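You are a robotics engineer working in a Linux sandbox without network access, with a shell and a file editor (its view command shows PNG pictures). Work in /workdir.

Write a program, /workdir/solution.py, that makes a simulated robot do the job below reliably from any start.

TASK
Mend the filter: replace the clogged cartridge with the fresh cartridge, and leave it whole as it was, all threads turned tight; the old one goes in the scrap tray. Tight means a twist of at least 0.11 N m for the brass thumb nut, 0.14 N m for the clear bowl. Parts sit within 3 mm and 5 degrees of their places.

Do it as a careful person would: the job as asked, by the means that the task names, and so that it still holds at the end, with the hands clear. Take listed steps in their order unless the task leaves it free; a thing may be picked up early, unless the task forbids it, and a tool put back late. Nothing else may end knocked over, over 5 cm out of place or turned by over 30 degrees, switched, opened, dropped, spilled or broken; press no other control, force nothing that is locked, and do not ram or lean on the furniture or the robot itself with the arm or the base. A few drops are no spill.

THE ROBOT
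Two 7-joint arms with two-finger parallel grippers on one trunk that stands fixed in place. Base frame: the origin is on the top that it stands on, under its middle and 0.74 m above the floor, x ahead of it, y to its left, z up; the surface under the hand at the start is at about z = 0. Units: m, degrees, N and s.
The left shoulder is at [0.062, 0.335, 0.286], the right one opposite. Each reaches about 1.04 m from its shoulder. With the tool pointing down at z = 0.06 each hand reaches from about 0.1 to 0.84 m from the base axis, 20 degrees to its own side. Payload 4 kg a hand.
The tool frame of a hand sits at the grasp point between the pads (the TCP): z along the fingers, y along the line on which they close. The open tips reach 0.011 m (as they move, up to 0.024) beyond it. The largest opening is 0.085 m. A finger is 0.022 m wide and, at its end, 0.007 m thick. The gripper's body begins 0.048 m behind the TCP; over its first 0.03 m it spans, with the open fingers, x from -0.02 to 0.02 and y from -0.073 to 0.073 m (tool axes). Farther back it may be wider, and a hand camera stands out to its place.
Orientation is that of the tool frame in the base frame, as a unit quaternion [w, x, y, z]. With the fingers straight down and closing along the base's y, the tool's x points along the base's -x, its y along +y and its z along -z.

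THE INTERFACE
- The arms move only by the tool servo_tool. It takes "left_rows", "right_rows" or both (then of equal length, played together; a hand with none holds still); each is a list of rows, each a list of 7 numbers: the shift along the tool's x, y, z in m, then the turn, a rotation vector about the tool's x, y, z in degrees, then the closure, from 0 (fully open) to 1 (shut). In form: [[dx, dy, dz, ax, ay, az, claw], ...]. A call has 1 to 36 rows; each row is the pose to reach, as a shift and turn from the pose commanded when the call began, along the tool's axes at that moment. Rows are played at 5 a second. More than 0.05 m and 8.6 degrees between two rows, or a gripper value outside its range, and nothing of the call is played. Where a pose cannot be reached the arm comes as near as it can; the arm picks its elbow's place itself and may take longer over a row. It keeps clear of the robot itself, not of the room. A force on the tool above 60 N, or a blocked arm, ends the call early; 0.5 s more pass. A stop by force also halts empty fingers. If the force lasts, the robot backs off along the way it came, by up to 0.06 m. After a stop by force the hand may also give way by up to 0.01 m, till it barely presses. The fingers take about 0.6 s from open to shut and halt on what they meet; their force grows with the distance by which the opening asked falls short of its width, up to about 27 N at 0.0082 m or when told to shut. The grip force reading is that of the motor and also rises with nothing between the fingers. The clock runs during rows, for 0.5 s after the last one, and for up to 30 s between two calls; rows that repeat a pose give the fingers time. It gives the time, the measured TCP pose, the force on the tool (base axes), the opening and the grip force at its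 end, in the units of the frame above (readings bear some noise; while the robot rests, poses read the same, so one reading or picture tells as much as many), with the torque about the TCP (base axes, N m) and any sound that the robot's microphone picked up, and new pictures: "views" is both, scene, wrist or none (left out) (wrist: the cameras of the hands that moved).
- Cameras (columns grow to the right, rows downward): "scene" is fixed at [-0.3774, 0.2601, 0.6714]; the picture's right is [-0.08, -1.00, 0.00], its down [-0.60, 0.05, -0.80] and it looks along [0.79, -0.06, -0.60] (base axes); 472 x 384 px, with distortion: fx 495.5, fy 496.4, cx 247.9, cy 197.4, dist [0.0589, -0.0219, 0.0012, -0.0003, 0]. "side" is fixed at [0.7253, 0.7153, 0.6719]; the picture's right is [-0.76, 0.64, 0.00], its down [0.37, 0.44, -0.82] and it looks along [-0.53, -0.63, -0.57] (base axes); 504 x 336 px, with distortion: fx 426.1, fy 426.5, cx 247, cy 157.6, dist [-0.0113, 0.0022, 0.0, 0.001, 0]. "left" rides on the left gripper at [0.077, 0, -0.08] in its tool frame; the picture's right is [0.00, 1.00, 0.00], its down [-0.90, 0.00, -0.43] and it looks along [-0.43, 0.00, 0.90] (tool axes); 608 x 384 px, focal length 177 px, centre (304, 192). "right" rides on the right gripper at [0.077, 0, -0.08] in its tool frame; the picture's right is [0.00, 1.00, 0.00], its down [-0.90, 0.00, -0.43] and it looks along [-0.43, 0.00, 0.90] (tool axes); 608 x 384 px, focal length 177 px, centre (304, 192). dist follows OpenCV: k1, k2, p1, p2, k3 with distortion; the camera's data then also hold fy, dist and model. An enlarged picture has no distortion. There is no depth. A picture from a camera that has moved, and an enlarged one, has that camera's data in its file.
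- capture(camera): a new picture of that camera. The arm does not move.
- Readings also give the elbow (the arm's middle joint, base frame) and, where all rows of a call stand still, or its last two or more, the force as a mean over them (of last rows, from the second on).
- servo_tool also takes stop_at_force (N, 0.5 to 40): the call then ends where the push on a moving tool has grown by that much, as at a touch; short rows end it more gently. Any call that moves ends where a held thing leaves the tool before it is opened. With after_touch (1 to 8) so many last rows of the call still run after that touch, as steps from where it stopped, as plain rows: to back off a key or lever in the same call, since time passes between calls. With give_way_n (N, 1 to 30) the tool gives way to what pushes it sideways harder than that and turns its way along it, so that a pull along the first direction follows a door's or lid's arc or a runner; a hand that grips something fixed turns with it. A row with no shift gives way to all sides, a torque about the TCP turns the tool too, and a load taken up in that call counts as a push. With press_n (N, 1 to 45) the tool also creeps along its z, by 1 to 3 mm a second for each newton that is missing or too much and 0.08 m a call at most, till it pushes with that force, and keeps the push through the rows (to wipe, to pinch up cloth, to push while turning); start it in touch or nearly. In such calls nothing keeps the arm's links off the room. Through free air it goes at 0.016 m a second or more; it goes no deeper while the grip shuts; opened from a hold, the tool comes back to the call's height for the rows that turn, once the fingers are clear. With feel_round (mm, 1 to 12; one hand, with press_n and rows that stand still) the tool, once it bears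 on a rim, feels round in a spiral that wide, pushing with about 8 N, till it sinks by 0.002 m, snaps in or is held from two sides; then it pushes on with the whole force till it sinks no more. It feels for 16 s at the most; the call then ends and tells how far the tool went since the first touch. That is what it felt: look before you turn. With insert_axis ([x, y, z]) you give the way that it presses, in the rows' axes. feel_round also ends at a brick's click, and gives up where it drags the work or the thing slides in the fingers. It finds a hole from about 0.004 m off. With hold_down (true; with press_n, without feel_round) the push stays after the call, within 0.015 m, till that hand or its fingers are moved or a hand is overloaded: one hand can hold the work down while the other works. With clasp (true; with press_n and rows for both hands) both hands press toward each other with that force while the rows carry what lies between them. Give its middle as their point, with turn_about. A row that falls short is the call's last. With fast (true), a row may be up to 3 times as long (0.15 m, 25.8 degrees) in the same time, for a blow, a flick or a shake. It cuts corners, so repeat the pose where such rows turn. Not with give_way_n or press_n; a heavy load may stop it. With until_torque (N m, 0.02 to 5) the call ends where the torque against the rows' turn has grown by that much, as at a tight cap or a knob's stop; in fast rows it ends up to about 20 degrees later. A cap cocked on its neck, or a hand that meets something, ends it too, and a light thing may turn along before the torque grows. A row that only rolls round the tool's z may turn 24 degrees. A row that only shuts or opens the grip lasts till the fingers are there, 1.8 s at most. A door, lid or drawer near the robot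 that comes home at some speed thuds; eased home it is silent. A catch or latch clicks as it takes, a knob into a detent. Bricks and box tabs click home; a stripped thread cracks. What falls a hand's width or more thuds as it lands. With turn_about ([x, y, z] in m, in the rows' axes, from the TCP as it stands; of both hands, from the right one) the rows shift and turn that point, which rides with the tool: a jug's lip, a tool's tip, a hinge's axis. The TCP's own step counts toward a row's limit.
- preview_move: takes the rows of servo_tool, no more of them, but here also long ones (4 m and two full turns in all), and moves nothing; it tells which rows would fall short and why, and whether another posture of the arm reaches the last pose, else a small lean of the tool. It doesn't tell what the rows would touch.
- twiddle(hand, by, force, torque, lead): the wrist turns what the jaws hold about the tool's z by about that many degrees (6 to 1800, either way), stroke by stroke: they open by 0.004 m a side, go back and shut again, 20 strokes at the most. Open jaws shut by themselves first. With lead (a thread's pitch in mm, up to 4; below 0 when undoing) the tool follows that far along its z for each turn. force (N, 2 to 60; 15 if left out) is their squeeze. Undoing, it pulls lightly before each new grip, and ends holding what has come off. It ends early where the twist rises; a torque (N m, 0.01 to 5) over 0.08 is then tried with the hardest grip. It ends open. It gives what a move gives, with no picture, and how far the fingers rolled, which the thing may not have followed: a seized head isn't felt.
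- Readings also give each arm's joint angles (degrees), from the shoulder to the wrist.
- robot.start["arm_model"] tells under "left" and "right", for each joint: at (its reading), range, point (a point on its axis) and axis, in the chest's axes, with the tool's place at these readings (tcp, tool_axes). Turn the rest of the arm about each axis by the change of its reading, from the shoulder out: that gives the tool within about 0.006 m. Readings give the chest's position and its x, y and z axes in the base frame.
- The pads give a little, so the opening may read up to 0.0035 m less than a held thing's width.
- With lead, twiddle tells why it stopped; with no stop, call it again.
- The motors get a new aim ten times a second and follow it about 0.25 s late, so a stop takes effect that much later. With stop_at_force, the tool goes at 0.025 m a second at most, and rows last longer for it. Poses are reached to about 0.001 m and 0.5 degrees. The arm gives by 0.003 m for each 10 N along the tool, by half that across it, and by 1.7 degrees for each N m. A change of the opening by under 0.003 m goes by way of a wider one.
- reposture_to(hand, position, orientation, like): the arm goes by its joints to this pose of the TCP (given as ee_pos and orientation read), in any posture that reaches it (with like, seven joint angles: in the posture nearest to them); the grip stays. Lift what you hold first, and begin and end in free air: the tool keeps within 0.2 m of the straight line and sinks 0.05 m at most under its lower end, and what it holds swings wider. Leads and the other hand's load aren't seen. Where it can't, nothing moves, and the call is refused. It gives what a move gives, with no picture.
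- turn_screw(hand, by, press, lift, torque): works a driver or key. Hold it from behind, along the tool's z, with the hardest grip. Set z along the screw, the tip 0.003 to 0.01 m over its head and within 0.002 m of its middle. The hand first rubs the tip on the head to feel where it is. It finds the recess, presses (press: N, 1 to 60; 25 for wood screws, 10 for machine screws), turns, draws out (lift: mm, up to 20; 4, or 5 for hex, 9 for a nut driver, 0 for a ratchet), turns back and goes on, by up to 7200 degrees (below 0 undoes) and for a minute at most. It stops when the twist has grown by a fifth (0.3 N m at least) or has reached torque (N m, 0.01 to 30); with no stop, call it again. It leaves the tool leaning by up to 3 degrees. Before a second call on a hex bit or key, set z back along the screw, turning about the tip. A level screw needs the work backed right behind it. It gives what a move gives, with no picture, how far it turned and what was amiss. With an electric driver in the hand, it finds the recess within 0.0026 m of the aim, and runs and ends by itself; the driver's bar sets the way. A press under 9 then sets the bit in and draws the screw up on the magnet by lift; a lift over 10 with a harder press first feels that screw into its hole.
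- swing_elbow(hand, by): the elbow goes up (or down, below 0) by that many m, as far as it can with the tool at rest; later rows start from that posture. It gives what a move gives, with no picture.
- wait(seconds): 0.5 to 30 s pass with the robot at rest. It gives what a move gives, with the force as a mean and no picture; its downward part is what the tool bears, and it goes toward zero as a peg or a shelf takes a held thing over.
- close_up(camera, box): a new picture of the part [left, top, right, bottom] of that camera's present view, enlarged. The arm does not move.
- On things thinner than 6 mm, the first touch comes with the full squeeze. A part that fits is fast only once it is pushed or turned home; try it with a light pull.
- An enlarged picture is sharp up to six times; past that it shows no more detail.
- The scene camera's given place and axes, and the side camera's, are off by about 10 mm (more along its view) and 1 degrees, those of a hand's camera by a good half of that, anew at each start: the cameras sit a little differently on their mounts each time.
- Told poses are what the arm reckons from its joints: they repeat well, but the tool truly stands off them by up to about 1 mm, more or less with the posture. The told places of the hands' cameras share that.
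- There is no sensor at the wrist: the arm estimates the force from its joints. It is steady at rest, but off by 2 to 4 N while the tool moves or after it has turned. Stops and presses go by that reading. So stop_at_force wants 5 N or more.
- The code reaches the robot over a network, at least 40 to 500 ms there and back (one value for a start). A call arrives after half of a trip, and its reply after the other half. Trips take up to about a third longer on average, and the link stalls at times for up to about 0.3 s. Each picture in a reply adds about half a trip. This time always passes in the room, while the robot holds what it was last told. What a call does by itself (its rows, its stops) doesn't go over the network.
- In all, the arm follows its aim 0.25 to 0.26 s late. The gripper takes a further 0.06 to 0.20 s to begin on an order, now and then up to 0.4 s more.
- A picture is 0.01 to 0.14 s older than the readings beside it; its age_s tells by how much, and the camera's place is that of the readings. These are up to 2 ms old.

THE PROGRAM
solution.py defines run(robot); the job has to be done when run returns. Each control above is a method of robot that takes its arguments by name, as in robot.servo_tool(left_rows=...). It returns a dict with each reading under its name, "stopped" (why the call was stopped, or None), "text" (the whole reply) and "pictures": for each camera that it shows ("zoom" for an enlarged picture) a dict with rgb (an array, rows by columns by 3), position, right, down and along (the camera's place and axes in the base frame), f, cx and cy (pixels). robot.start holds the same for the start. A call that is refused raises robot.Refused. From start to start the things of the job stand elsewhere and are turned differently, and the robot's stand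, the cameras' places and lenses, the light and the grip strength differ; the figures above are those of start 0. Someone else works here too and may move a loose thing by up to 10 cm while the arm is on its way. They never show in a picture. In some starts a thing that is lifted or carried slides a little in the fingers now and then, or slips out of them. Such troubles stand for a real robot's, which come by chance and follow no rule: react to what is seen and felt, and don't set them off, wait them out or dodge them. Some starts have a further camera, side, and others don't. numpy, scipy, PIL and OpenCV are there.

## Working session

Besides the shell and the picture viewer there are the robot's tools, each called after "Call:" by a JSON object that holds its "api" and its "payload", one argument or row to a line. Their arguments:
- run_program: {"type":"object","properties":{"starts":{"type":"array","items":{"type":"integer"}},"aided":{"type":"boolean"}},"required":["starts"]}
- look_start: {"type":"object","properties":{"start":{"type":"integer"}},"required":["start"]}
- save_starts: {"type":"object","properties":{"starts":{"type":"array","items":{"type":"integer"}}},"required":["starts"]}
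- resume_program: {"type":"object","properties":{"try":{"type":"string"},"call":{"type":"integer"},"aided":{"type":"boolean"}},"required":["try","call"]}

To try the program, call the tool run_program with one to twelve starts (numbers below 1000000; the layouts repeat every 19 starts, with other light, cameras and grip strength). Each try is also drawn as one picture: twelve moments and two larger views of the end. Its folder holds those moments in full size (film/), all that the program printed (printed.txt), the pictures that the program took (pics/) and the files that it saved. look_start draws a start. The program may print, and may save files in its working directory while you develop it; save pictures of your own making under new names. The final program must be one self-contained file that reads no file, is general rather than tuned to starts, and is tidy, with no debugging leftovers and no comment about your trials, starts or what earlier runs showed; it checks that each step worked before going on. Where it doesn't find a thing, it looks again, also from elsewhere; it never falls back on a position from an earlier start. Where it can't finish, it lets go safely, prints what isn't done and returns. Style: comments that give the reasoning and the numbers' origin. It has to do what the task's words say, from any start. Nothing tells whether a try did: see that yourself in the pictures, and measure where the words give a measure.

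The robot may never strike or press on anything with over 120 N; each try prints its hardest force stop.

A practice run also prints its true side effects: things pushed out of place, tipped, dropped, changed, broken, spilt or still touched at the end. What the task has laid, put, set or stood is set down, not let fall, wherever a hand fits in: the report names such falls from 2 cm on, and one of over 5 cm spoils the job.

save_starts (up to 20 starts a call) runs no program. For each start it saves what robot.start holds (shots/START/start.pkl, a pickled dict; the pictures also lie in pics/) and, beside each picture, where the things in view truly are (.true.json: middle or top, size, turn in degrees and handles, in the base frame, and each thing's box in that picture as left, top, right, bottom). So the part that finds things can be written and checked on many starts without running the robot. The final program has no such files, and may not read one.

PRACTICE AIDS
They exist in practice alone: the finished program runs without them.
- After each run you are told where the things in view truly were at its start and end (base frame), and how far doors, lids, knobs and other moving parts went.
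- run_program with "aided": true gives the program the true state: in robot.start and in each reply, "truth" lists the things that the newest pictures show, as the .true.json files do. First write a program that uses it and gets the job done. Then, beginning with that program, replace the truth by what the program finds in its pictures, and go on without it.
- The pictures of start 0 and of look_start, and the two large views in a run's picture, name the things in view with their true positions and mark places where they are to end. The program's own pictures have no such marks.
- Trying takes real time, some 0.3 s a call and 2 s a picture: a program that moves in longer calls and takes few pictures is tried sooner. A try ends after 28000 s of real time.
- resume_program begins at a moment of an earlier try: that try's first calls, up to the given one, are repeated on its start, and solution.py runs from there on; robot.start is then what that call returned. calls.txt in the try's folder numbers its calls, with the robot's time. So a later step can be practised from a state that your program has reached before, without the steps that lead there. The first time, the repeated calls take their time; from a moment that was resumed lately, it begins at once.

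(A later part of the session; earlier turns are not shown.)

View /workdir/runs/013_start0/film.png

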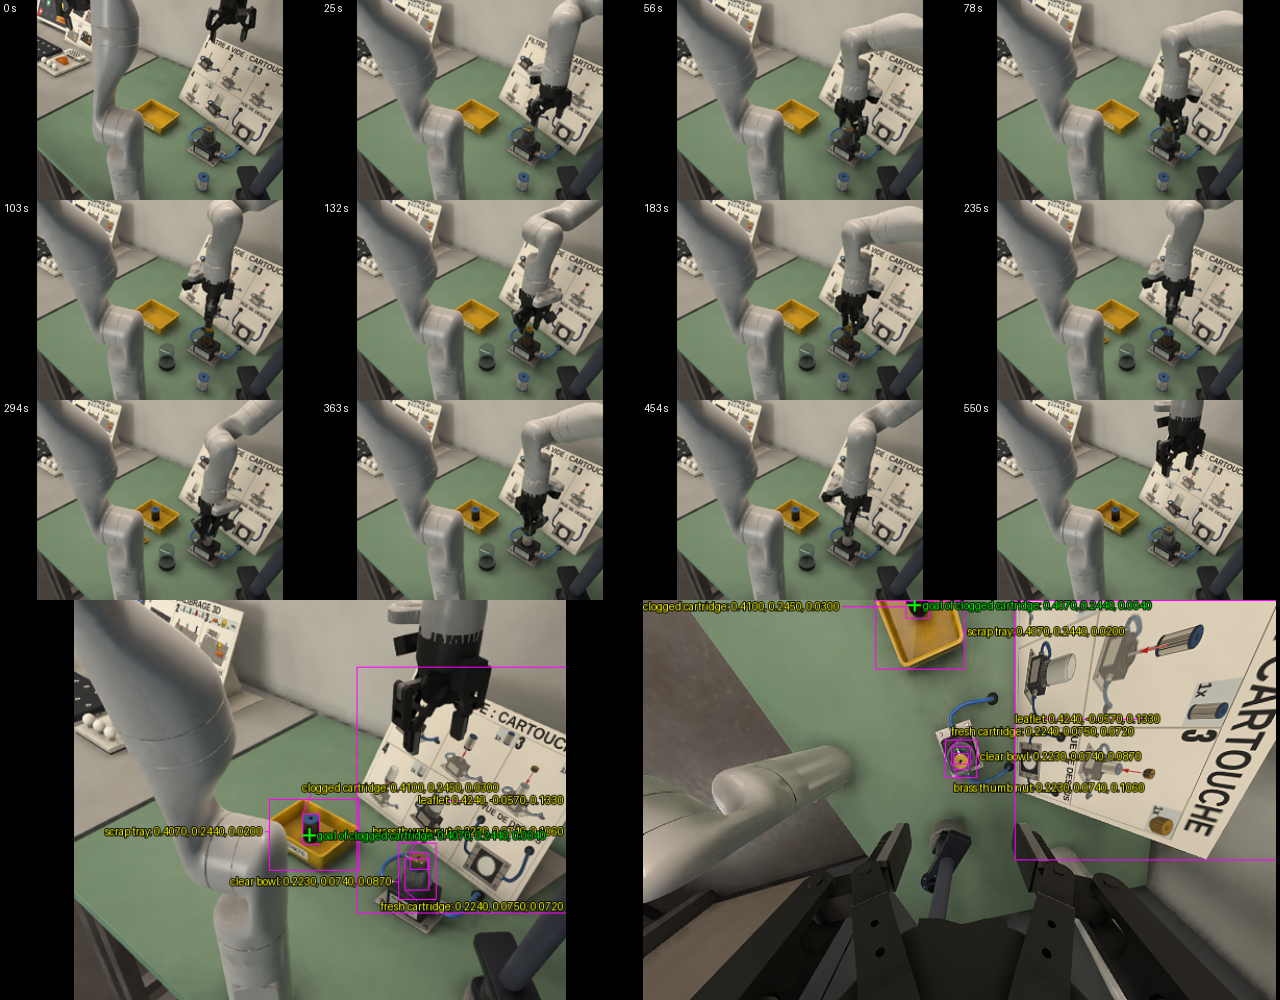

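```bash
cd /workdir; cat > dev/lg.sh <<'E'
#!/bin/bash
# lg.sh RUN FROM TO : compact log
awk -v a=${2:-0} -v b=${3:-99999} '$1+0>0{n=$1+0} n>=a&&n<=b' /workdir/runs/$1/log.txt | sed 's/work>persist>//; s/<lambda>>handle>//; s/ gf=[0-9.]*//; s/ el=\[[^]]*\]//; s/stopped in row \([0-9]*\) ([a-z]* hand)/row \1/; s/brass thumb //; s/ cartridge//; s/, / /g; s/  */ /g' | ( [ -z "$Q" ] && sed 's/ q=\[[^]]*\]//' || cat ) | cut -c1-${W:-260}
E
chmod +x dev/lg.sh; dev/lg.sh 013_start0 127 | grep -v 'regrip'
```

```text
127 pick_up>travel>move 10 t=235.1 p=[0.2249 0.0734 0.1768] hd=70 tilt=0.2 F=[-1.6 1.2 -1.1] o=0.0444 
128 pick_up>open_to 1 t=236.1 p=[0.2248 0.0735 0.1766] hd=70 tilt=0.3 F=[-0.7 1.2 -1.8] o=0.0524 
129 pick_up>confirm>close_up close_up 
 FIT confirm clogged 0.53 at [0.2235 0.0743 0.072 ] ax [0. 0. 1.] moved [0.5 0.6 0. ] ERR [0.5 0.3 0. ] tilt 0
130 pick_up>creep>move 9 {'stop_at_force': 10} t=238.9 p=[0.2232 0.0745 0.1321] hd=70 tilt=0.1 F=[1.2 -1.1 1.8] o=0.0524 
131 pick_up>confirm>close_up close_up 
 FIT confirm clogged 0.54 at [0.2233 0.0749 0.072 ] ax [0. 0. 1.] moved [-0.2 0.5 0. ] ERR [0.3 0.9 0. ] tilt 0
132 pick_up>creep>move 8 {'stop_at_force': 10} t=241.6 p=[0.2233 0.0754 0.0958] hd=70 tilt=0.2 F=[1.1 0.2 0.2] o=0.0524 
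133 pick_up>settle>move 1 t=242.4 p=[0.2236 0.0741 0.0957] hd=70 tilt=0.5 F=[1.2 1.1 -0.7] o=0.0524 
134 pick_up>settle>move 1 t=243.3 p=[0.223 0.0759 0.0963] hd=70 tilt=0.3 F=[1.4 1.4 0.6] o=0.0524 
135 pick_up>settle>move 1 t=244.1 p=[0.2238 0.0749 0.0959] hd=70 tilt=0.1 F=[0.6 0.5 0.4] o=0.0524 
136 pick_up>grip>open_to 1 t=245.7 p=[0.2238 0.0747 0.096] hd=70 tilt=0.1 F=[1.2 0.3 0.0] o=0.0336 
137 put_in_tray>plan_tray_spot>choose>can_follow preview_move every row is in reach
138 put_in_tray>travel>move 18 t=250.5 p=[0.3497 0.201 0.1861] hd=95 tilt=0.0 F=[-0.4 -1.5 -0.9] o=0.0332 
139 put_in_tray>travel>move 7 t=252.7 p=[0.4087 0.2449 0.1132] hd=105 tilt=0.2 F=[-0.6 -0.8 -1.8] o=0.0332 
140 put_in_tray>look_for_tray>picture capture taken
141 put_in_tray>check_hold>close_up close_up 
 FIT check_hold clogged 0.38 at [0.4077 0.2485 0.0911] ax [ 0.01 -0.06 1. ] moved [-1.1 3.7 1.9] ERR [-1.3 4.5 2.1] tilt 0
 FIT check_hold clogged 0.57 at [0.4089 0.2442 0.0879] ax [-0.01 0.02 1. ] moved [ 0.1 -0.6 -1.3] ERR [-0.1 0.2 -1.1] tilt 0
142 put_in_tray>touch_down 10 {'stop_at_force': 10} t=256.5 p=[0.4102 0.245 0.0658] hd=105 tilt=0.5 F=[1.6 -0.7 2.4] o=0.0332 
143 put_in_tray>touch_down 12 {'stop_at_force': 6} t=259.0 p=[0.41 0.2457 0.0548] hd=105 tilt=0.0 F=[-0.9 1.1 0.5] o=0.0332 row 9: TOUCH
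144 put_in_tray>picture capture taken
145 put_in_tray>let_go>release>open_to 1 t=260.7 p=[0.41 0.2456 0.0547] hd=105 tilt=0.1 F=[-1.0 0.9 0.1] o=0.0524 
146 put_in_tray>let_go>move 4 t=262.1 p=[0.4095 0.2447 0.1088] hd=105 tilt=0.1 F=[0.4 -0.7 -4.1] o=0.0524 
147 put_in_tray>rise>move 2 t=263.2 p=[0.4098 0.2449 0.1595] hd=105 tilt=0.1 F=[-0.9 -0.4 -1.3] o=0.0524 
148 put_in_tray>picture capture taken
149 pick_up>plan_grasp>choose>can_follow preview_move every row is in reach
150 pick_up>travel>move 12 t=267.2 p=[0.0856 0.1137 0.129] hd=160 tilt=0.6 F=[-1.5 0.1 -2.5] o=0.0524 
151 pick_up>travel>raise_elbow swing_elbow {'by': 0.3} t=269.6 p=[0.0855 0.1134 0.1286] hd=160 tilt=0.3 F=[-1.9 0.2 -3.0] o=0.0524 right hand out of reach approached as far as the arm can: row 1
152 pick_up>open_to 1 t=270.4 p=[0.0855 0.1135 0.1286] hd=160 tilt=0.3 F=[-2.3 -0.1 -2.7] o=0.0524 
153 pick_up>confirm>close_up close_up 
 FIT confirm fresh 0.75 at [0.0858 0.1133 0.026 ] ax [0. 0. 1.] moved [ 0.8 -1.7 0. ] ERR [-0.2 0.3 0. ] tilt 0
154 pick_up>creep>move 9 {'stop_at_force': 10} t=273.2 p=[0.0853 0.1133 0.0852] hd=160 tilt=0.3 F=[0.3 0.2 2.2] o=0.0524 
155 pick_up>confirm>close_up close_up 
 FIT confirm fresh 0.77 at [0.0855 0.113 0.026 ] ax [0. 0. 1.] moved [-0.3 -0.3 0. ] ERR [-0.5 0. 0. ] tilt 0
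156 pick_up>creep>move 8 {'stop_at_force': 10} t=275.9 p=[0.0866 0.1131 0.0507] hd=160 tilt=0.3 F=[-0.4 -0.7 -0.6] o=0.0524 
157 pick_up>settle>move 1 t=276.9 p=[0.0854 0.1131 0.0499] hd=160 tilt=0.2 F=[0.0 -2.3 -0.4] o=0.0524 
158 pick_up>grip>open_to 1 t=278.1 p=[0.0852 0.1133 0.0502] hd=160 tilt=0.2 F=[-0.3 -0.1 -1.2] o=0.0328 
159 slip_on>lower_onto_filter>travel>move 16 t=282.1 p=[0.223 0.0744 0.1719] hd=-157 tilt=0.3 F=[-2.1 0.0 -5.1] o=0.0328 
160 slip_on>lower_onto_filter>check_hold>close_up close_up 
 FIT check_hold fresh 0.47 at [0.2239 0.075 0.146 ] ax [0.01 0. 1. ] moved [ 0.7 0.5 -1.7] ERR [-0.1 0. -2. ] tilt 0
 FIT check_hold fresh 0.49 at [0.2236 0.0751 0.1465] ax [ 0. -0. 1.] moved [ 0.4 0.6 -1.2] ERR [-0.4 0.1 -1.5] tilt 0
161 slip_on>lower_onto_filter>settle>move 1 t=283.5 p=[0.2226 0.0735 0.1716] hd=-156 tilt=0.3 F=[-2.1 0.1 -3.6] o=0.0328 
162 slip_on>lower_onto_filter>settle>move 1 t=284.3 p=[0.2228 0.0734 0.1727] hd=-157 tilt=0.3 F=[-1.3 -0.7 -3.9] o=0.0328 
163 slip_on>lower_onto_filter>settle>move 1 t=285.2 p=[0.2228 0.0734 0.1725] hd=-157 tilt=0.2 F=[-1.6 -1.0 -3.9] o=0.0328 
164 slip_on>lower_onto_filter 18 {'stop_at_force': 8} t=289.4 p=[0.2222 0.0737 0.1201] hd=-157 tilt=0.2 F=[0.4 -0.1 0.4] o=0.0328 
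165 slip_on>lower_onto_filter 11 {'stop_at_force': 8} t=292.3 p=[0.223 0.0734 0.096] hd=-157 tilt=0.3 F=[-0.3 -0.6 0.4] o=0.0328 row 11: TOUCH
166 slip_on>lower_onto_filter 6 {'press_n': 8} t=294.1 p=[0.2231 0.0736 0.0959] hd=-157 tilt=0.2 F=[-0.8 -3.1 7.3] o=0.0328 
167 slip_on>let_go>release>open_to 1 t=295.6 p=[0.223 0.0735 0.0959] hd=-157 tilt=0.2 F=[-1.0 -1.6 0.7] o=0.052 
168 slip_on>let_go>move 4 t=297.0 p=[0.2227 0.0736 0.1464] hd=-157 tilt=0.3 F=[-0.4 -0.7 -1.5] o=0.052 
169 slip_on>check_home>over_filter>travel>move 18 t=301.4 p=[0.2232 0.0736 0.1463] hd=77 tilt=0.1 F=[3.1 1.3 2.7] o=0.052 
170 slip_on>check_home>over_filter>travel>move 2 t=302.4 p=[0.2233 0.0739 0.1705] hd=68 tilt=0.1 F=[4.1 0.2 1.6] o=0.052 
171 slip_on>check_home>close_up close_up 
 FIT check_home fresh 0.37 at [0.2241 0.0743 0.0711] ax [0. 0. 1.] moved [ 1.1 0.7 -0.9] ERR [ 0.1 -0.7 -0.9] tilt 0
172 pick_up>plan_grasp>choose>can_follow preview_move every row is in reach
173 pick_up>travel>move 9 t=305.7 p=[0.2849 0.2895 0.1045] hd=70 tilt=0.5 F=[4.6 1.8 1.8] o=0.052 
174 pick_up>open_to 1 t=306.8 p=[0.285 0.2892 0.1043] hd=70 tilt=0.4 F=[4.6 1.7 3.2] o=0.044 
175 pick_up>confirm>close_up close_up 
 FIT confirm nut 0.87 at [0.2854 0.2892 0.008 ] ax [0. 0. 1.] moved [ 0. -0.6 0. ] ERR [0.4 0.2 0. ] tilt 0
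176 pick_up>creep>move 10 {'stop_at_force': 10} t=309.9 p=[0.2859 0.2892 0.0566] hd=70 tilt=0.3 F=[-2.2 0.6 1.8] o=0.044 
177 pick_up>confirm>close_up close_up 
 FIT confirm nut 0.86 at [0.2852 0.2891 0.008 ] ax [0. 0. 1.] moved [-0.1 -0.1 0. ] ERR [0.2 0.1 0. ] tilt 0
178 pick_up>creep>move 7 {'stop_at_force': 10} t=312.4 p=[0.2853 0.2893 0.026] hd=70 tilt=0.4 F=[0.4 -1.8 -0.7] o=0.044 
179 pick_up>grip>open_to 1 t=314.1 p=[0.2853 0.2891 0.0257] hd=70 tilt=0.4 F=[0.6 -1.7 -1.9] o=0.0256 
180 screw_on>lower_onto_filter>travel>move 18 t=318.5 p=[0.2426 0.1338 0.1229] hd=166 tilt=0.1 F=[-2.0 -1.5 -4.1] o=0.0256 
181 screw_on>lower_onto_filter>travel>move 6 t=320.3 p=[0.2226 0.0738 0.1481] hd=-157 tilt=0.4 F=[-2.2 -2.5 -6.5] o=0.0256 
182 screw_on>lower_onto_filter>check_hold>close_up close_up 
 FIT check_hold nut 0.75 at [0.2236 0.0743 0.1297] ax [-0.03 -0. 1. ] moved [ 0.9 0.5 -0.7] ERR [ 0.6 -0.7 -0.3] tilt 1
 FIT check_hold nut 0.75 at [0.2237 0.0743 0.1295] ax [-0.03 -0. 1. ] moved [ 1. 0.6 -0.9] ERR [ 0.7 -0.7 -0.5] tilt 1
183 screw_on>lower_onto_filter>settle>move 1 t=321.8 p=[0.2224 0.0736 0.147] hd=-157 tilt=0.2 F=[-3.5 -3.2 -3.8] o=0.0256 
184 screw_on>lower_onto_filter>settle>move 1 t=322.6 p=[0.2234 0.0739 0.1477] hd=-157 tilt=0.3 F=[-3.1 -1.9 -5.0] o=0.0256 
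185 screw_on>lower_onto_filter 9 {'stop_at_force': 8} t=324.5 p=[0.2235 0.073 0.1344] hd=-157 tilt=0.5 F=[-1.2 -2.4 2.0] o=0.0256 row 6: TOUCH
186 screw_on>lower_onto_filter 6 {'press_n': 8} t=326.4 p=[0.2224 0.0734 0.129] hd=-157 tilt=0.4 F=[-3.1 -0.4 1.8] o=0.0256 
187 screw_on>spin 19 {'press_n': 5} t=334.1 p=[0.2228 0.0727 0.1274] hd=-67 tilt=0.3 F=[0.4 0.0 5.5] o=0.0256 
188 screw_on 1 t=334.9 p=[0.2228 0.0727 0.1274] hd=-67 tilt=0.3 F=[0.1 0.0 5.8] o=0.0256 
189 screw_on>comes_off 1 t=335.7 p=[0.2228 0.0727 0.1274] hd=-67 tilt=0.3 F=[1.7 3.0 -3.5] o=0.0256 
190 screw_on>comes_off 1 t=336.6 p=[0.2228 0.0727 0.1274] hd=-67 tilt=0.3 F=[0.9 1.2 3.0] o=0.0256 
196 screw_on>spin 12 t=350.0 p=[0.2227 0.073 0.1275] hd=-67 tilt=0.3 F=[5.5 -3.5 3.6] o=0.0252 
202 screw_on>spin 12 t=363.3 p=[0.2227 0.0733 0.1278] hd=-68 tilt=0.1 F=[2.2 -5.0 2.6] o=0.0252 
207 screw_on>spin 12 t=376.0 p=[0.2225 0.0727 0.1262] hd=-68 tilt=0.3 F=[5.9 -2.5 4.1] o=0.0252 
211 screw_on>spin 12 t=386.9 p=[0.2225 0.0729 0.1249] hd=-67 tilt=0.1 F=[8.1 -2.9 3.2] o=0.0252 
215 screw_on>spin 12 t=397.9 p=[0.2224 0.0728 0.1244] hd=-68 tilt=0.3 F=[4.8 -2.7 3.3] o=0.0252 
219 screw_on>spin 12 t=408.5 p=[0.2222 0.0735 0.1238] hd=-67 tilt=0.2 F=[3.6 -3.1 2.5] o=0.0252 
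223 screw_on>spin 8 t=417.9 p=[0.2225 0.073 0.123] hd=23 tilt=0.3 F=[7.2 -3.3 4.7] o=0.0252 
228 screw_on>release>open_to 1 t=425.1 p=[0.2232 0.0741 0.1245] hd=128 tilt=0.4 F=[1.9 -0.4 2.6] o=0.044 
229 screw_on>tighten twiddle {'by': 540 'lead': 1.0 'force': 25 'torque': 0.2} t=441.2 p=[0.2228 0.0733 0.1243] hd=74 tilt=0.1 F=[3.5 0.2 2.4] o=0.0392 fingers rolled: 98.0 | strokes: 3 | stopped: the twist at the wrist rose to the torque asked for
230 screw_on>tighten twiddle {'by': 540 'lead': 1.0 'force': 25 'torque': 0.2} t=453.5 p=[0.2227 0.0733 0.1241] hd=66 tilt=0.3 F=[3.9 1.3 1.9] o=0.0384 fingers rolled: 2.0 | strokes: 2 | stopped: the twist at the wrist rose to the torque asked for
231 screw_on>tighten>open_to 1 t=454.6 p=[0.2227 0.0732 0.1241] hd=66 tilt=0.1 F=[3.8 1.3 2.0] o=0.0444 
232 screw_on>check_home>over_filter>travel>move 2 t=455.7 p=[0.2232 0.0736 0.1703] hd=68 tilt=0.2 F=[4.9 0.9 1.4] o=0.0444 
233 screw_on>check_home>over_filter>raise_elbow swing_elbow {'by': 0.3} t=456.6 p=[0.2231 0.0738 0.1694] hd=68 tilt=0.1 F=[5.0 0.1 2.5] o=0.0444 right hand out of reach approached as far as the arm can: row 1
234 screw_on>check_home>close_up close_up 
 FIT check_home nut 0.79 at [0.2229 0.0735 0.1049] ax [0. 0. 1.] moved [-0.2 -0.2 -1.1] ERR [-0.1 -0.5 -1.1] tilt 0
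235 pick_up>plan_grasp>choose>can_follow preview_move every row is in reach
236 pick_up>travel>move 5 t=459.4 p=[0.179 0.2157 0.1428] hd=80 tilt=0.3 F=[4.2 -1.4 3.1] o=0.0444 
237 pick_up>open_to 1 t=460.6 p=[0.1793 0.2154 0.143] hd=80 tilt=0.3 F=[3.4 -1.1 3.0] o=0.0716 
238 pick_up>confirm>close_up close_up 
 FIT confirm clear bowl 0.42 at [0.1804 0.2152 0.0405] ax [0. 0. 1.] moved [ 0.3 -0.6 0. ] ERR [ 0.4 -0.8 -0.5] tilt 0
239 pick_up>creep>move 7 {'stop_at_force': 10} t=463.0 p=[0.1799 0.2152 0.1103] hd=80 tilt=0.4 F=[0.2 2.4 1.5] o=0.0716 
240 pick_up>confirm>close_up close_up 
 FIT confirm clear bowl 0.43 at [0.1799 0.2153 0.0405] ax [0. 0. 1.] moved [-0.5 0. 0. ] ERR [-0.1 -0.7 -0.5] tilt 0
241 pick_up>creep>move 10 {'stop_at_force': 10} t=466.1 p=[0.18 0.2157 0.0625] hd=80 tilt=0.4 F=[-1.0 -0.1 0.3] o=0.0716 
242 pick_up>settle>move 1 t=466.9 p=[0.1802 0.2154 0.0623] hd=80 tilt=0.4 F=[-0.3 -0.5 -0.2] o=0.0716 
243 pick_up>grip>open_to 1 t=468.7 p=[0.18 0.2155 0.0623] hd=80 tilt=0.5 F=[0.4 -1.2 -0.6] o=0.0524 
244 screw_on>lower_onto_filter>travel>move 18 t=473.0 p=[0.2156 0.1115 0.1868] hd=169 tilt=0.3 F=[-3.8 0.4 -2.4] o=0.0524 
245 screw_on>lower_onto_filter>travel>move 5 t=474.6 p=[0.2225 0.0734 0.1841] hd=-157 tilt=0.3 F=[-2.7 -0.7 -3.6] o=0.0524 
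246 screw_on>lower_onto_filter>check_hold>close_up close_up 
 FIT check_hold clear bowl 0.52 at [0.2231 0.074 0.1645] ax [-0.01 -0.01 1. ] moved [0.3 0.4 2.2] ERR [ 1.1 -1. 1.5] tilt 0
 FIT check_hold clear bowl 0.49 at [0.2153 0.0707 0.1604] ax [-0.26 -0.12 0.96] moved [-7.5 -2.9 -1.9] ERR [-6.7 -4.3 -2.6] tilt 0
247 screw_on>lower_onto_filter>creep>move 11 {'stop_at_force': 10} t=477.9 p=[0.2226 0.0734 0.1299] hd=-157 tilt=0.3 F=[0.1 -1.1 0.6] o=0.0524 
248 screw_on>lower_onto_filter 8 {'stop_at_force': 8} t=480.2 p=[0.2223 0.0736 0.1143] hd=-157 tilt=0.3 F=[-1.1 0.1 0.7] o=0.0524 row 8: TOUCH
249 screw_on>lower_onto_filter 6 {'press_n': 8} t=482.1 p=[0.2223 0.0736 0.1143] hd=-157 tilt=0.3 F=[-1.9 -1.6 6.9] o=0.0524 
250 screw_on>spin 19 {'press_n': 5} t=489.8 p=[0.2227 0.0728 0.1117] hd=-67 tilt=0.1 F=[3.6 -0.5 3.3] o=0.0524 
251 screw_on 1 t=490.8 p=[0.2227 0.0728 0.1117] hd=-67 tilt=0.2 F=[3.9 -0.7 3.8] o=0.0524 
252 screw_on>comes_off 1 t=491.6 p=[0.2226 0.0728 0.1118] hd=-67 tilt=0.2 F=[5.4 0.8 -7.6] o=0.0524 
253 screw_on>comes_off 1 t=492.5 p=[0.2226 0.0729 0.1118] hd=-67 tilt=0.2 F=[4.5 -1.9 -2.8] o=0.0524 
257 screw_on>spin 12 t=505.5 p=[0.2225 0.0729 0.1097] hd=-67 tilt=0.2 F=[3.1 -0.4 1.5] o=0.0524 
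261 screw_on>spin 4 t=514.6 p=[0.2225 0.0736 0.1091] hd=113 tilt=0.2 F=[4.3 2.0 2.1] o=0.052 
265 screw_on>release>open_to 1 t=519.2 p=[0.223 0.0731 0.1093] hd=128 tilt=0.0 F=[2.6 0.7 -0.8] o=0.0716 
266 screw_on>tighten twiddle {'by': 540 'lead': 3.0 'force': 25 'torque': 0.3} t=534.2 p=[0.2228 0.0736 0.109] hd=32 tilt=0.2 F=[3.2 1.8 1.8] o=0.0668 fingers rolled: 73.0 | strokes: 3 | stopped: the twist at the wrist rose to the torque asked for
267 screw_on>tighten twiddle {'by': 540 'lead': 3.0 'force': 25 'torque': 0.3} t=546.5 p=[0.2227 0.0733 0.1092] hd=26 tilt=0.3 F=[3.9 2.8 3.1] o=0.066 fingers rolled: 1.0 | strokes: 2 | stopped: the twist at the wrist rose to the torque asked for
268 screw_on>tighten>open_to 1 t=547.5 p=[0.2227 0.0733 0.1092] hd=26 tilt=0.3 F=[4.0 2.8 2.9] o=0.0712 
## The filter is mended: fresh in nut and bowl tight old cartridge in the tray.
269 withdraw>rise>move 8 t=549.8 p=[0.2226 0.0729 0.3406] hd=26 tilt=0.5 F=[6.1 2.5 0.0] o=0.0712 
```

Call:
{"api": "run_program", "payload": {
  "starts": [1,3,4,5,6,7,8,9,10,11,14,17],
  "aided": true
}}

```text
start 1: the program ran to its end; ended at 573 s after 288 calls; force stops 0; side effects: none; picture: runs/014_start1/film.png
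truly, at the start (base frame, m): fresh cartridge middle [0.096, 0.011, 0.026], turned -60.0 degrees; brass thumb nut middle [0.223, 0.074, 0.106], turned -135.0 degrees; clear bowl middle [0.223, 0.074, 0.087], turned -135.0 degrees; clogged cartridge middle [0.223, 0.074, 0.072], turned -135.0 degrees; scrap tray top [0.407, 0.244, 0.004], turned -135.0 degrees; leaflet middle [0.412, -0.109, 0.133], turned -137.0 degrees; scrap tray middle [0.407, 0.244, 0.02], turned -135.0 degrees
truly, at the end (base frame, m): fresh cartridge middle [0.222, 0.074, 0.072], turned 158.0 degrees; brass thumb nut middle [0.223, 0.074, 0.106], turned 170.0 degrees; clear bowl middle [0.223, 0.074, 0.087], turned -51.0 degrees; clogged cartridge middle [0.409, 0.244, 0.03], turned -90.0 degrees; scrap tray top [0.407, 0.244, 0.004], turned -135.0 degrees; leaflet middle [0.412, -0.109, 0.133], turned -137.0 degrees; scrap tray middle [0.407, 0.244, 0.02], turned -135.0 degrees

start 3: the program ran to its end; ended at 609 s after 348 calls; force stops 0; side effects: none; picture: runs/014_start3/film.png
truly, at the start (base frame, m): fresh cartridge middle [0.075, 0.112, 0.026], turned 133.0 degrees; brass thumb nut middle [0.223, 0.074, 0.106], turned -135.0 degrees; clear bowl middle [0.223, 0.074, 0.087], turned -135.0 degrees; clogged cartridge middle [0.223, 0.074, 0.072], turned -135.0 degrees; scrap tray top [0.407, 0.244, 0.004], turned -135.0 degrees; leaflet middle [0.419, -0.083, 0.133], turned -117.0 degrees; scrap tray middle [0.407, 0.244, 0.02], turned -135.0 degrees
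truly, at the end (base frame, m): fresh cartridge middle [0.222, 0.074, 0.072], turned -151.0 degrees; brass thumb nut middle [0.223, 0.074, 0.106], turned 144.0 degrees; clear bowl middle [0.083, 0.23, 0.041], turned -170.0 degrees; clogged cartridge middle [0.406, 0.246, 0.03], turned -70.0 degrees; scrap tray top [0.407, 0.244, 0.004], turned -135.0 degrees; scrap tray middle [0.407, 0.244, 0.02], turned -135.0 degrees

start 4: the program ran to its end; ended at 662 s after 329 calls; force stops 0; side effects: none; picture: runs/014_start4/film.png
truly, at the start (base frame, m): fresh cartridge middle [0.025, -0.111, 0.026], turned 156.0 degrees; brass thumb nut middle [0.223, 0.074, 0.106], turned -135.0 degrees; clear bowl middle [0.223, 0.074, 0.087], turned -135.0 degrees; clogged cartridge middle [0.223, 0.074, 0.072], turned -135.0 degrees; scrap tray top [0.407, 0.244, 0.004], turned -135.0 degrees; leaflet middle [0.451, -0.108, 0.133], turned -132.0 degrees; scrap tray middle [0.407, 0.244, 0.02], turned -135.0 degrees
truly, at the end (base frame, m): fresh cartridge middle [0.224, 0.075, 0.072], turned -102.0 degrees; brass thumb nut middle [0.223, 0.074, 0.106], turned 103.0 degrees; clear bowl middle [0.223, 0.074, 0.087], turned -45.0 degrees; clogged cartridge middle [0.405, 0.247, 0.03], turned -109.0 degrees; scrap tray top [0.407, 0.244, 0.004], turned -135.0 degrees; leaflet middle [0.451, -0.108, 0.133], turned -132.0 degrees; scrap tray middle [0.407, 0.244, 0.02], turned -135.0 degrees

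start 5: the program ran to its end; ended at 343 s after 153 calls; force stops 0; side effects: none; picture: runs/014_start5/film.png
truly, at the start (base frame, m): fresh cartridge middle [0.209, 0.018, 0.026], turned 164.0 degrees; brass thumb nut middle [0.305, 0.11, 0.106], turned -90.0 degrees; clear bowl middle [0.305, 0.11, 0.087], turned -90.0 degrees; clogged cartridge middle [0.305, 0.11, 0.072], turned -90.0 degrees; scrap tray top [0.315, 0.36, 0.004], turned -90.0 degrees; leaflet middle [0.556, 0.244, 0.133], turned -98.0 degrees; scrap tray middle [0.315, 0.36, 0.02], turned -90.0 degrees
truly, at the end (base frame, m): fresh cartridge middle [0.209, 0.018, 0.026], turned 164.0 degrees; brass thumb nut middle [0.258, 0.022, 0.008], turned -159.0 degrees; clear bowl middle [0.165, 0.142, 0.041], turned -115.0 degrees; clogged cartridge middle [0.305, 0.111, 0.072], turned -89.0 degrees; scrap tray top [0.315, 0.36, 0.004], turned -90.0 degrees; leaflet middle [0.556, 0.244, 0.133], turned -98.0 degrees; scrap tray middle [0.315, 0.36, 0.02], turned -90.0 degrees

start 6: the program ran to its end; ended at 576 s after 280 calls; force stops 0; side effects: none; picture: runs/014_start6/film.png
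truly, at the start (base frame, m): fresh cartridge middle [0.203, -0.184, 0.026], turned -60.0 degrees; brass thumb nut middle [0.205, 0.11, 0.106], turned -90.0 degrees; clear bowl middle [0.205, 0.11, 0.087], turned -90.0 degrees; clogged cartridge middle [0.205, 0.11, 0.072], turned -90.0 degrees; scrap tray top [0.215, 0.36, 0.004], turned -90.0 degrees; leaflet middle [0.467, 0.041, 0.133], turned -75.0 degrees; scrap tray middle [0.215, 0.36, 0.02], turned -90.0 degrees
truly, at the end (base frame, m): fresh cartridge middle [0.205, 0.111, 0.072], turned 97.0 degrees; brass thumb nut middle [0.205, 0.11, 0.106], turned 155.0 degrees; clear bowl middle [0.205, 0.11, 0.087], turned 12.0 degrees; clogged cartridge middle [0.214, 0.345, 0.03], turned -116.0 degrees; scrap tray top [0.215, 0.36, 0.004], turned -90.0 degrees; leaflet middle [0.467, 0.041, 0.133], turned -75.0 degrees; scrap tray middle [0.215, 0.36, 0.02], turned -90.0 degrees

start 7: the program ran to its end; ended at 378 s after 218 calls; force stops 0; side effects: none; picture: runs/014_start7/film.png
truly, at the start (base frame, m): fresh cartridge middle [0.037, 0.081, 0.026], turned 135.0 degrees; brass thumb nut middle [0.223, 0.074, 0.106], turned -135.0 degrees; clear bowl middle [0.223, 0.074, 0.087], turned -135.0 degrees; clogged cartridge middle [0.223, 0.074, 0.072], turned -135.0 degrees; scrap tray top [0.407, 0.244, 0.004], turned -135.0 degrees; leaflet middle [0.418, -0.106, 0.133], turned -137.0 degrees; scrap tray middle [0.407, 0.244, 0.02], turned -135.0 degrees
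truly, at the end (base frame, m): fresh cartridge middle [0.171, 0.23, 0.026], turned 9.0 degrees; brass thumb nut middle [0.255, 0.201, 0.008], turned -35.0 degrees; clear bowl middle [0.135, 0.17, 0.041], turned -175.0 degrees; clogged cartridge middle [0.41, 0.246, 0.03], turned -90.0 degrees; scrap tray top [0.407, 0.244, 0.004], turned -135.0 degrees; scrap tray middle [0.407, 0.244, 0.02], turned -135.0 degrees

start 8: the program ran to its end; ended at 632 s after 268 calls; force stops 0; side effects: none; picture: runs/014_start8/film.png
truly, at the start (base frame, m): fresh cartridge middle [0.172, 0.0, 0.026], turned 101.0 degrees; brass thumb nut middle [0.305, 0.11, 0.106], turned -90.0 degrees; clear bowl middle [0.305, 0.11, 0.087], turned -90.0 degrees; clogged cartridge middle [0.305, 0.11, 0.072], turned -90.0 degrees; scrap tray top [0.315, 0.36, 0.004], turned -90.0 degrees; leaflet middle [0.552, 0.039, 0.133], turned -96.0 degrees; scrap tray middle [0.315, 0.36, 0.02], turned -90.0 degrees
truly, at the end (base frame, m): fresh cartridge middle [0.304, 0.109, 0.072], turned -122.0 degrees; brass thumb nut middle [0.305, 0.11, 0.106], turned 171.0 degrees; clear bowl middle [0.305, 0.11, 0.087], turned 3.0 degrees; clogged cartridge middle [0.324, 0.367, 0.03], turned -159.0 degrees; scrap tray top [0.315, 0.36, 0.004], turned -90.0 degrees; leaflet middle [0.552, 0.039, 0.133], turned -96.0 degrees; scrap tray middle [0.315, 0.36, 0.02], turned -90.0 degrees

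start 9: the program ran to its end; ended at 829 s after 430 calls; force stops 0; side effects: none; picture: runs/014_start9/film.png
truly, at the start (base frame, m): fresh cartridge middle [0.308, -0.252, 0.026], turned -67.0 degrees; brass thumb nut middle [0.205, -0.09, 0.106], turned -90.0 degrees; clear bowl middle [0.205, -0.09, 0.087], turned -90.0 degrees; clogged cartridge middle [0.205, -0.09, 0.072], turned -90.0 degrees; scrap tray top [0.215, 0.16, 0.004], turned -90.0 degrees; leaflet middle [0.495, -0.002, 0.133], turned -91.0 degrees
truly, at the end (base frame, m): fresh cartridge middle [0.205, -0.091, 0.072], turned 67.0 degrees; brass thumb nut middle [0.205, -0.09, 0.106], turned 29.0 degrees; clear bowl middle [0.205, -0.09, 0.087], turned -20.0 degrees; clogged cartridge middle [0.209, 0.164, 0.03], turned -71.0 degrees; scrap tray top [0.215, 0.16, 0.004], turned -90.0 degrees; leaflet middle [0.495, -0.002, 0.133], turned -91.0 degrees; scrap tray middle [0.215, 0.16, 0.02], turned -90.0 degrees

start 10: the program ran to its end; ended at 547 s after 273 calls; force stops 0; side effects: none; picture: runs/014_start10/film.png
truly, at the start (base frame, m): fresh cartridge middle [0.379, 0.105, 0.026], turned 180.0 degrees; brass thumb nut middle [0.305, 0.11, 0.106], turned -90.0 degrees; clear bowl middle [0.305, 0.11, 0.087], turned -90.0 degrees; clogged cartridge middle [0.305, 0.11, 0.072], turned -90.0 degrees; scrap tray top [0.315, 0.36, 0.004], turned -90.0 degrees; leaflet middle [0.566, 0.023, 0.133], turned -83.0 degrees; scrap tray middle [0.315, 0.36, 0.02], turned -90.0 degrees
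truly, at the end (base frame, m): fresh cartridge middle [0.306, 0.111, 0.072], turned -145.0 degrees; brass thumb nut middle [0.305, 0.11, 0.106], turned 169.0 degrees; clear bowl middle [0.305, 0.11, 0.087], turned 1.0 degrees; clogged cartridge middle [0.319, 0.363, 0.03], turned -110.0 degrees; scrap tray top [0.315, 0.36, 0.004], turned -90.0 degrees; leaflet middle [0.566, 0.023, 0.133], turned -83.0 degrees; scrap tray middle [0.315, 0.36, 0.02], turned -90.0 degrees

start 11: the program ran to its end; ended at 687 s after 298 calls; force stops 0; side effects: none; picture: runs/014_start11/film.png
truly, at the start (base frame, m): fresh cartridge middle [0.042, -0.136, 0.026], turned -179.0 degrees; brass thumb nut middle [0.223, 0.074, 0.106], turned -135.0 degrees; clear bowl middle [0.223, 0.074, 0.087], turned -135.0 degrees; clogged cartridge middle [0.223, 0.074, 0.072], turned -135.0 degrees; scrap tray top [0.407, 0.244, 0.004], turned -135.0 degrees; leaflet middle [0.401, -0.093, 0.133], turned -126.0 degrees; scrap tray middle [0.407, 0.244, 0.02], turned -135.0 degrees
truly, at the end (base frame, m): fresh cartridge middle [0.224, 0.075, 0.072], turned -47.0 degrees; brass thumb nut middle [0.223, 0.074, 0.106], turned 96.0 degrees; clear bowl middle [0.223, 0.074, 0.087], turned -52.0 degrees; clogged cartridge middle [0.411, 0.246, 0.03], turned -99.0 degrees; scrap tray top [0.407, 0.244, 0.004], turned -135.0 degrees; leaflet middle [0.401, -0.093, 0.133], turned -126.0 degrees; scrap tray middle [0.407, 0.244, 0.02], turned -135.0 degrees

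start 14: the program ran to its end; ended at 383 s after 255 calls; force stops 0; side effects: none; picture: runs/014_start14/film.png
truly, at the start (base frame, m): fresh cartridge middle [0.084, -0.089, 0.026], turned 3.0 degrees; brass thumb nut middle [0.205, 0.11, 0.106], turned -90.0 degrees; clear bowl middle [0.205, 0.11, 0.087], turned -90.0 degrees; clogged cartridge middle [0.205, 0.11, 0.072], turned -90.0 degrees; scrap tray top [0.215, 0.36, 0.004], turned -90.0 degrees; leaflet middle [0.486, -0.004, 0.133], turned -92.0 degrees; scrap tray middle [0.215, 0.36, 0.02], turned -90.0 degrees
truly, at the end (base frame, m): fresh cartridge middle [0.009, -0.133, 0.026], turned 1.0 degrees; brass thumb nut middle [0.09, 0.141, 0.008], turned -126.0 degrees; clear bowl middle [0.21, -0.071, 0.041], turned -144.0 degrees; clogged cartridge middle [0.215, 0.345, 0.03], turned -94.0 degrees; scrap tray top [0.215, 0.36, 0.004], turned -90.0 degrees

start 17: the program ran to its end; ended at 548 s after 291 calls; force stops 0; side effects: none; picture: runs/014_start17/film.png
truly, at the start (base frame, m): fresh cartridge middle [0.138, -0.126, 0.026], turned -72.0 degrees; brass thumb nut middle [0.205, -0.09, 0.106], turned -90.0 degrees; clear bowl middle [0.205, -0.09, 0.087], turned -90.0 degrees; clogged cartridge middle [0.205, -0.09, 0.072], turned -90.0 degrees; scrap tray top [0.215, 0.16, 0.004], turned -90.0 degrees; leaflet middle [0.454, -0.171, 0.133], turned -108.0 degrees; scrap tray middle [0.215, 0.16, 0.02], turned -90.0 degrees
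truly, at the end (base frame, m): fresh cartridge middle [0.205, -0.091, 0.072], turned -9.0 degrees; brass thumb nut middle [0.205, -0.09, 0.106], turned -69.0 degrees; clear bowl middle [0.205, -0.09, 0.087], turned 0.0 degrees; clogged cartridge middle [0.214, 0.163, 0.03], turned -75.0 degrees; scrap tray top [0.215, 0.16, 0.004], turned -90.0 degrees; leaflet middle [0.454, -0.171, 0.133], turned -108.0 degrees; scrap tray middle [0.215, 0.16, 0.02], turned -90.0 degrees
```

```bash
cd /workdir; cat > dev/pr.sh <<'E'
#!/bin/bash
for d in $(ls -d /workdir/runs/$1_* | sort -t t -k4 -n); do echo "== ${d##*/}"; grep -v '^ *$' $d/printed.txt | cut -c1-200 | uniq -c; done; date
E
chmod +x dev/pr.sh; dev/pr.sh 014
```

```text
== 014_start1
      1 put the fresh cartridge on the filter: it needs a squarer grip
      1 The filter is mended: fresh cartridge in, nut and bowl tight, old cartridge in the tray.
== 014_start10
      1 The filter is mended: fresh cartridge in, nut and bowl tight, old cartridge in the tray.
== 014_start11
      1 put the fresh cartridge on the filter: it needs a squarer grip
      1 The filter is mended: fresh cartridge in, nut and bowl tight, old cartridge in the tray.
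== 014_start14
      1 take off the brass thumb nut: it slipped out of the fingers
      1 put the fresh cartridge on the filter: it is no longer where it was
      1 put the fresh cartridge on the filter: the hand was stopped on its way (stopped in row 14 (right hand): the arm was blocked (forearm on something outside); the commanded pose is now the measured one)
      1 put the fresh cartridge on the filter: the arm fell short of its aim
      1 put the fresh cartridge on the filter: the hand was stopped on its way (stopped in row 7 (right hand): the arm was blocked (forearm on something outside); the commanded pose is now the measured one)
      2 put the fresh cartridge on the filter: the hand was stopped on its way (stopped in row 4 (right hand): the arm was blocked (forearm on something outside); the commanded pose is now the measured one)
      1 put the fresh cartridge on the filter: the hand was stopped on its way (stopped in row 5 (right hand): the arm was blocked (forearm on something outside); the commanded pose is now the measured one)
      1 put the fresh cartridge on the filter: the hand was stopped on its way (stopped in row 6 (right hand): the arm was blocked (forearm on something outside); the commanded pose is now the measured one)
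      1 put the fresh cartridge on the filter: the hand was stopped on its way (stopped in row 6 (right hand): the arm was blocked (upper arm on something outside); the commanded pose is now the measured one)
      1 put the fresh cartridge on the filter: the hand was stopped on its way (stopped in row 7 (right hand): the arm was blocked (upper arm on something outside); the commanded pose is now the measured one)
      1 Stopped: could not put the fresh cartridge on the filter. Not done: put the fresh cartridge on the filter; screw the brass thumb nut tight; screw the clear bowl tight.
== 014_start17
      3 screw the clear bowl tight: it is not quite where it was
      1 The filter is mended: fresh cartridge in, nut and bowl tight, old cartridge in the tray.
== 014_start3
      1 screw the brass thumb nut tight: it slipped out of the fingers
      1 screw the brass thumb nut tight: it needs a squarer grip
      1 screw the clear bowl tight: it is no longer where it was
      9 screw the clear bowl tight: the arm fell short of its aim
      1 Stopped: could not screw the clear bowl tight. Not done: screw the clear bowl tight.
      1 letting go of the clear bowl: the arm fell short of its aim
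      1 Traceback (most recent call last):
      1   File "solution.py", line 1320, in run
      1     _run(s)
      1     ~~~~^^^
      1   File "solution.py", line 1273, in run
      1     job.withdraw()
      1     ~~~~~~~~~~~~^^
      1   File "solution.py", line 769, in withdraw
      1     self.rise(self.arm, ALOFT)
      1     ~~~~~~~~~^^^^^^^^^^^^^^^^^
      1   File "solution.py", line 775, in rise
      1     arm.move(arm.stance.moved(UP * max(height - arm.place[2], 0)))
      1     ~~~~~~~~^^^^^^^^^^^^^^^^^^^^^^^^^^^^^^^^^^^^^^^^^^^^^^^^^^^^^^
      1   File "solution.py", line 666, in move
      1     if self.follow(path, step, **options):
      1        ~~~~~~~~~~~^^^^^^^^^^^^^^^^^^^^^^^
      1   File "solution.py", line 661, in follow
      1     raise Mishap("the arm fell short of its aim")
      1 <run_path>.Mishap: the arm fell short of its aim
== 014_start4
      1 put the fresh cartridge on the filter: the hand was stopped on its way (stopped in row 13 (right hand): the arm was blocked (upper arm on something outside); the commanded pose is now the measured one
      1 put the fresh cartridge on the filter: the hand was stopped on its way (stopped in row 3 (right hand): the arm was blocked; the commanded pose is now the measured one)
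      1 put the fresh cartridge on the filter: it needs a squarer grip
      1 The filter is mended: fresh cartridge in, nut and bowl tight, old cartridge in the tray.
== 014_start5
      1 take off the brass thumb nut: it slipped out of the fingers
      1 take off the brass thumb nut: the hand was stopped on its way (stopped in row 17 (right hand): the arm was blocked (upper arm on something outside); the commanded pose is now the measured one)
      8 take off the brass thumb nut: the hand was stopped on its way (stopped in row 2 (right hand): the arm was blocked (upper arm on something outside); the commanded pose is now the measured one)
      1 Stopped: could not take off the brass thumb nut. Not done: take off the brass thumb nut; put the clogged cartridge in the scrap tray; put the fresh cartridge on the filter; screw the brass thumb nut t
      1 Traceback (most recent call last):
      1   File "solution.py", line 1320, in run
      1     _run(s)
      1     ~~~~^^^
      1   File "solution.py", line 1273, in run
      1     job.withdraw()
      1     ~~~~~~~~~~~~^^
      1   File "solution.py", line 769, in withdraw
      1     self.rise(self.arm, ALOFT)
      1     ~~~~~~~~~^^^^^^^^^^^^^^^^^
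      1   File "solution.py", line 775, in rise
      1     arm.move(arm.stance.moved(UP * max(height - arm.place[2], 0)))
      1     ~~~~~~~~^^^^^^^^^^^^^^^^^^^^^^^^^^^^^^^^^^^^^^^^^^^^^^^^^^^^^^
      1   File "solution.py", line 667, in move
      1     raise Mishap(f"the hand was stopped on its way ({self.reply['stopped']})")
      1 <run_path>.Mishap: the hand was stopped on its way (stopped in row 6 (right hand): the arm was blocked; the commanded pose is now the measured one)
== 014_start6
      1 put the fresh cartridge on the filter: it needs a squarer grip
      1 The filter is mended: fresh cartridge in, nut and bowl tight, old cartridge in the tray.
== 014_start7
      1 put the fresh cartridge on the filter: it needs a squarer grip
      9 put the fresh cartridge on the filter: it did not come to rest on the table
      1 Stopped: could not put the fresh cartridge on the filter. Not done: put the fresh cartridge on the filter; screw the brass thumb nut tight; screw the clear bowl tight.
      1 letting go of the fresh cartridge: it did not come to rest on the table
== 014_start8
      1 The filter is mended: fresh cartridge in, nut and bowl tight, old cartridge in the tray.
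== 014_start9
      1 screw the brass thumb nut tight: it is no longer where it was
      1 screw the brass thumb nut tight: it needs a squarer grip
      1 screw the brass thumb nut tight: it slipped out of the fingers
      1 screw the brass thumb nut tight: it needs a squarer grip
      1 screw the brass thumb nut tight: it slipped out of the fingers
      3 screw the brass thumb nut tight: it needs a squarer grip
      1 The filter is mended: fresh cartridge in, nut and bowl tight, old cartridge in the tray.
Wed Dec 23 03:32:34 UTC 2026
```

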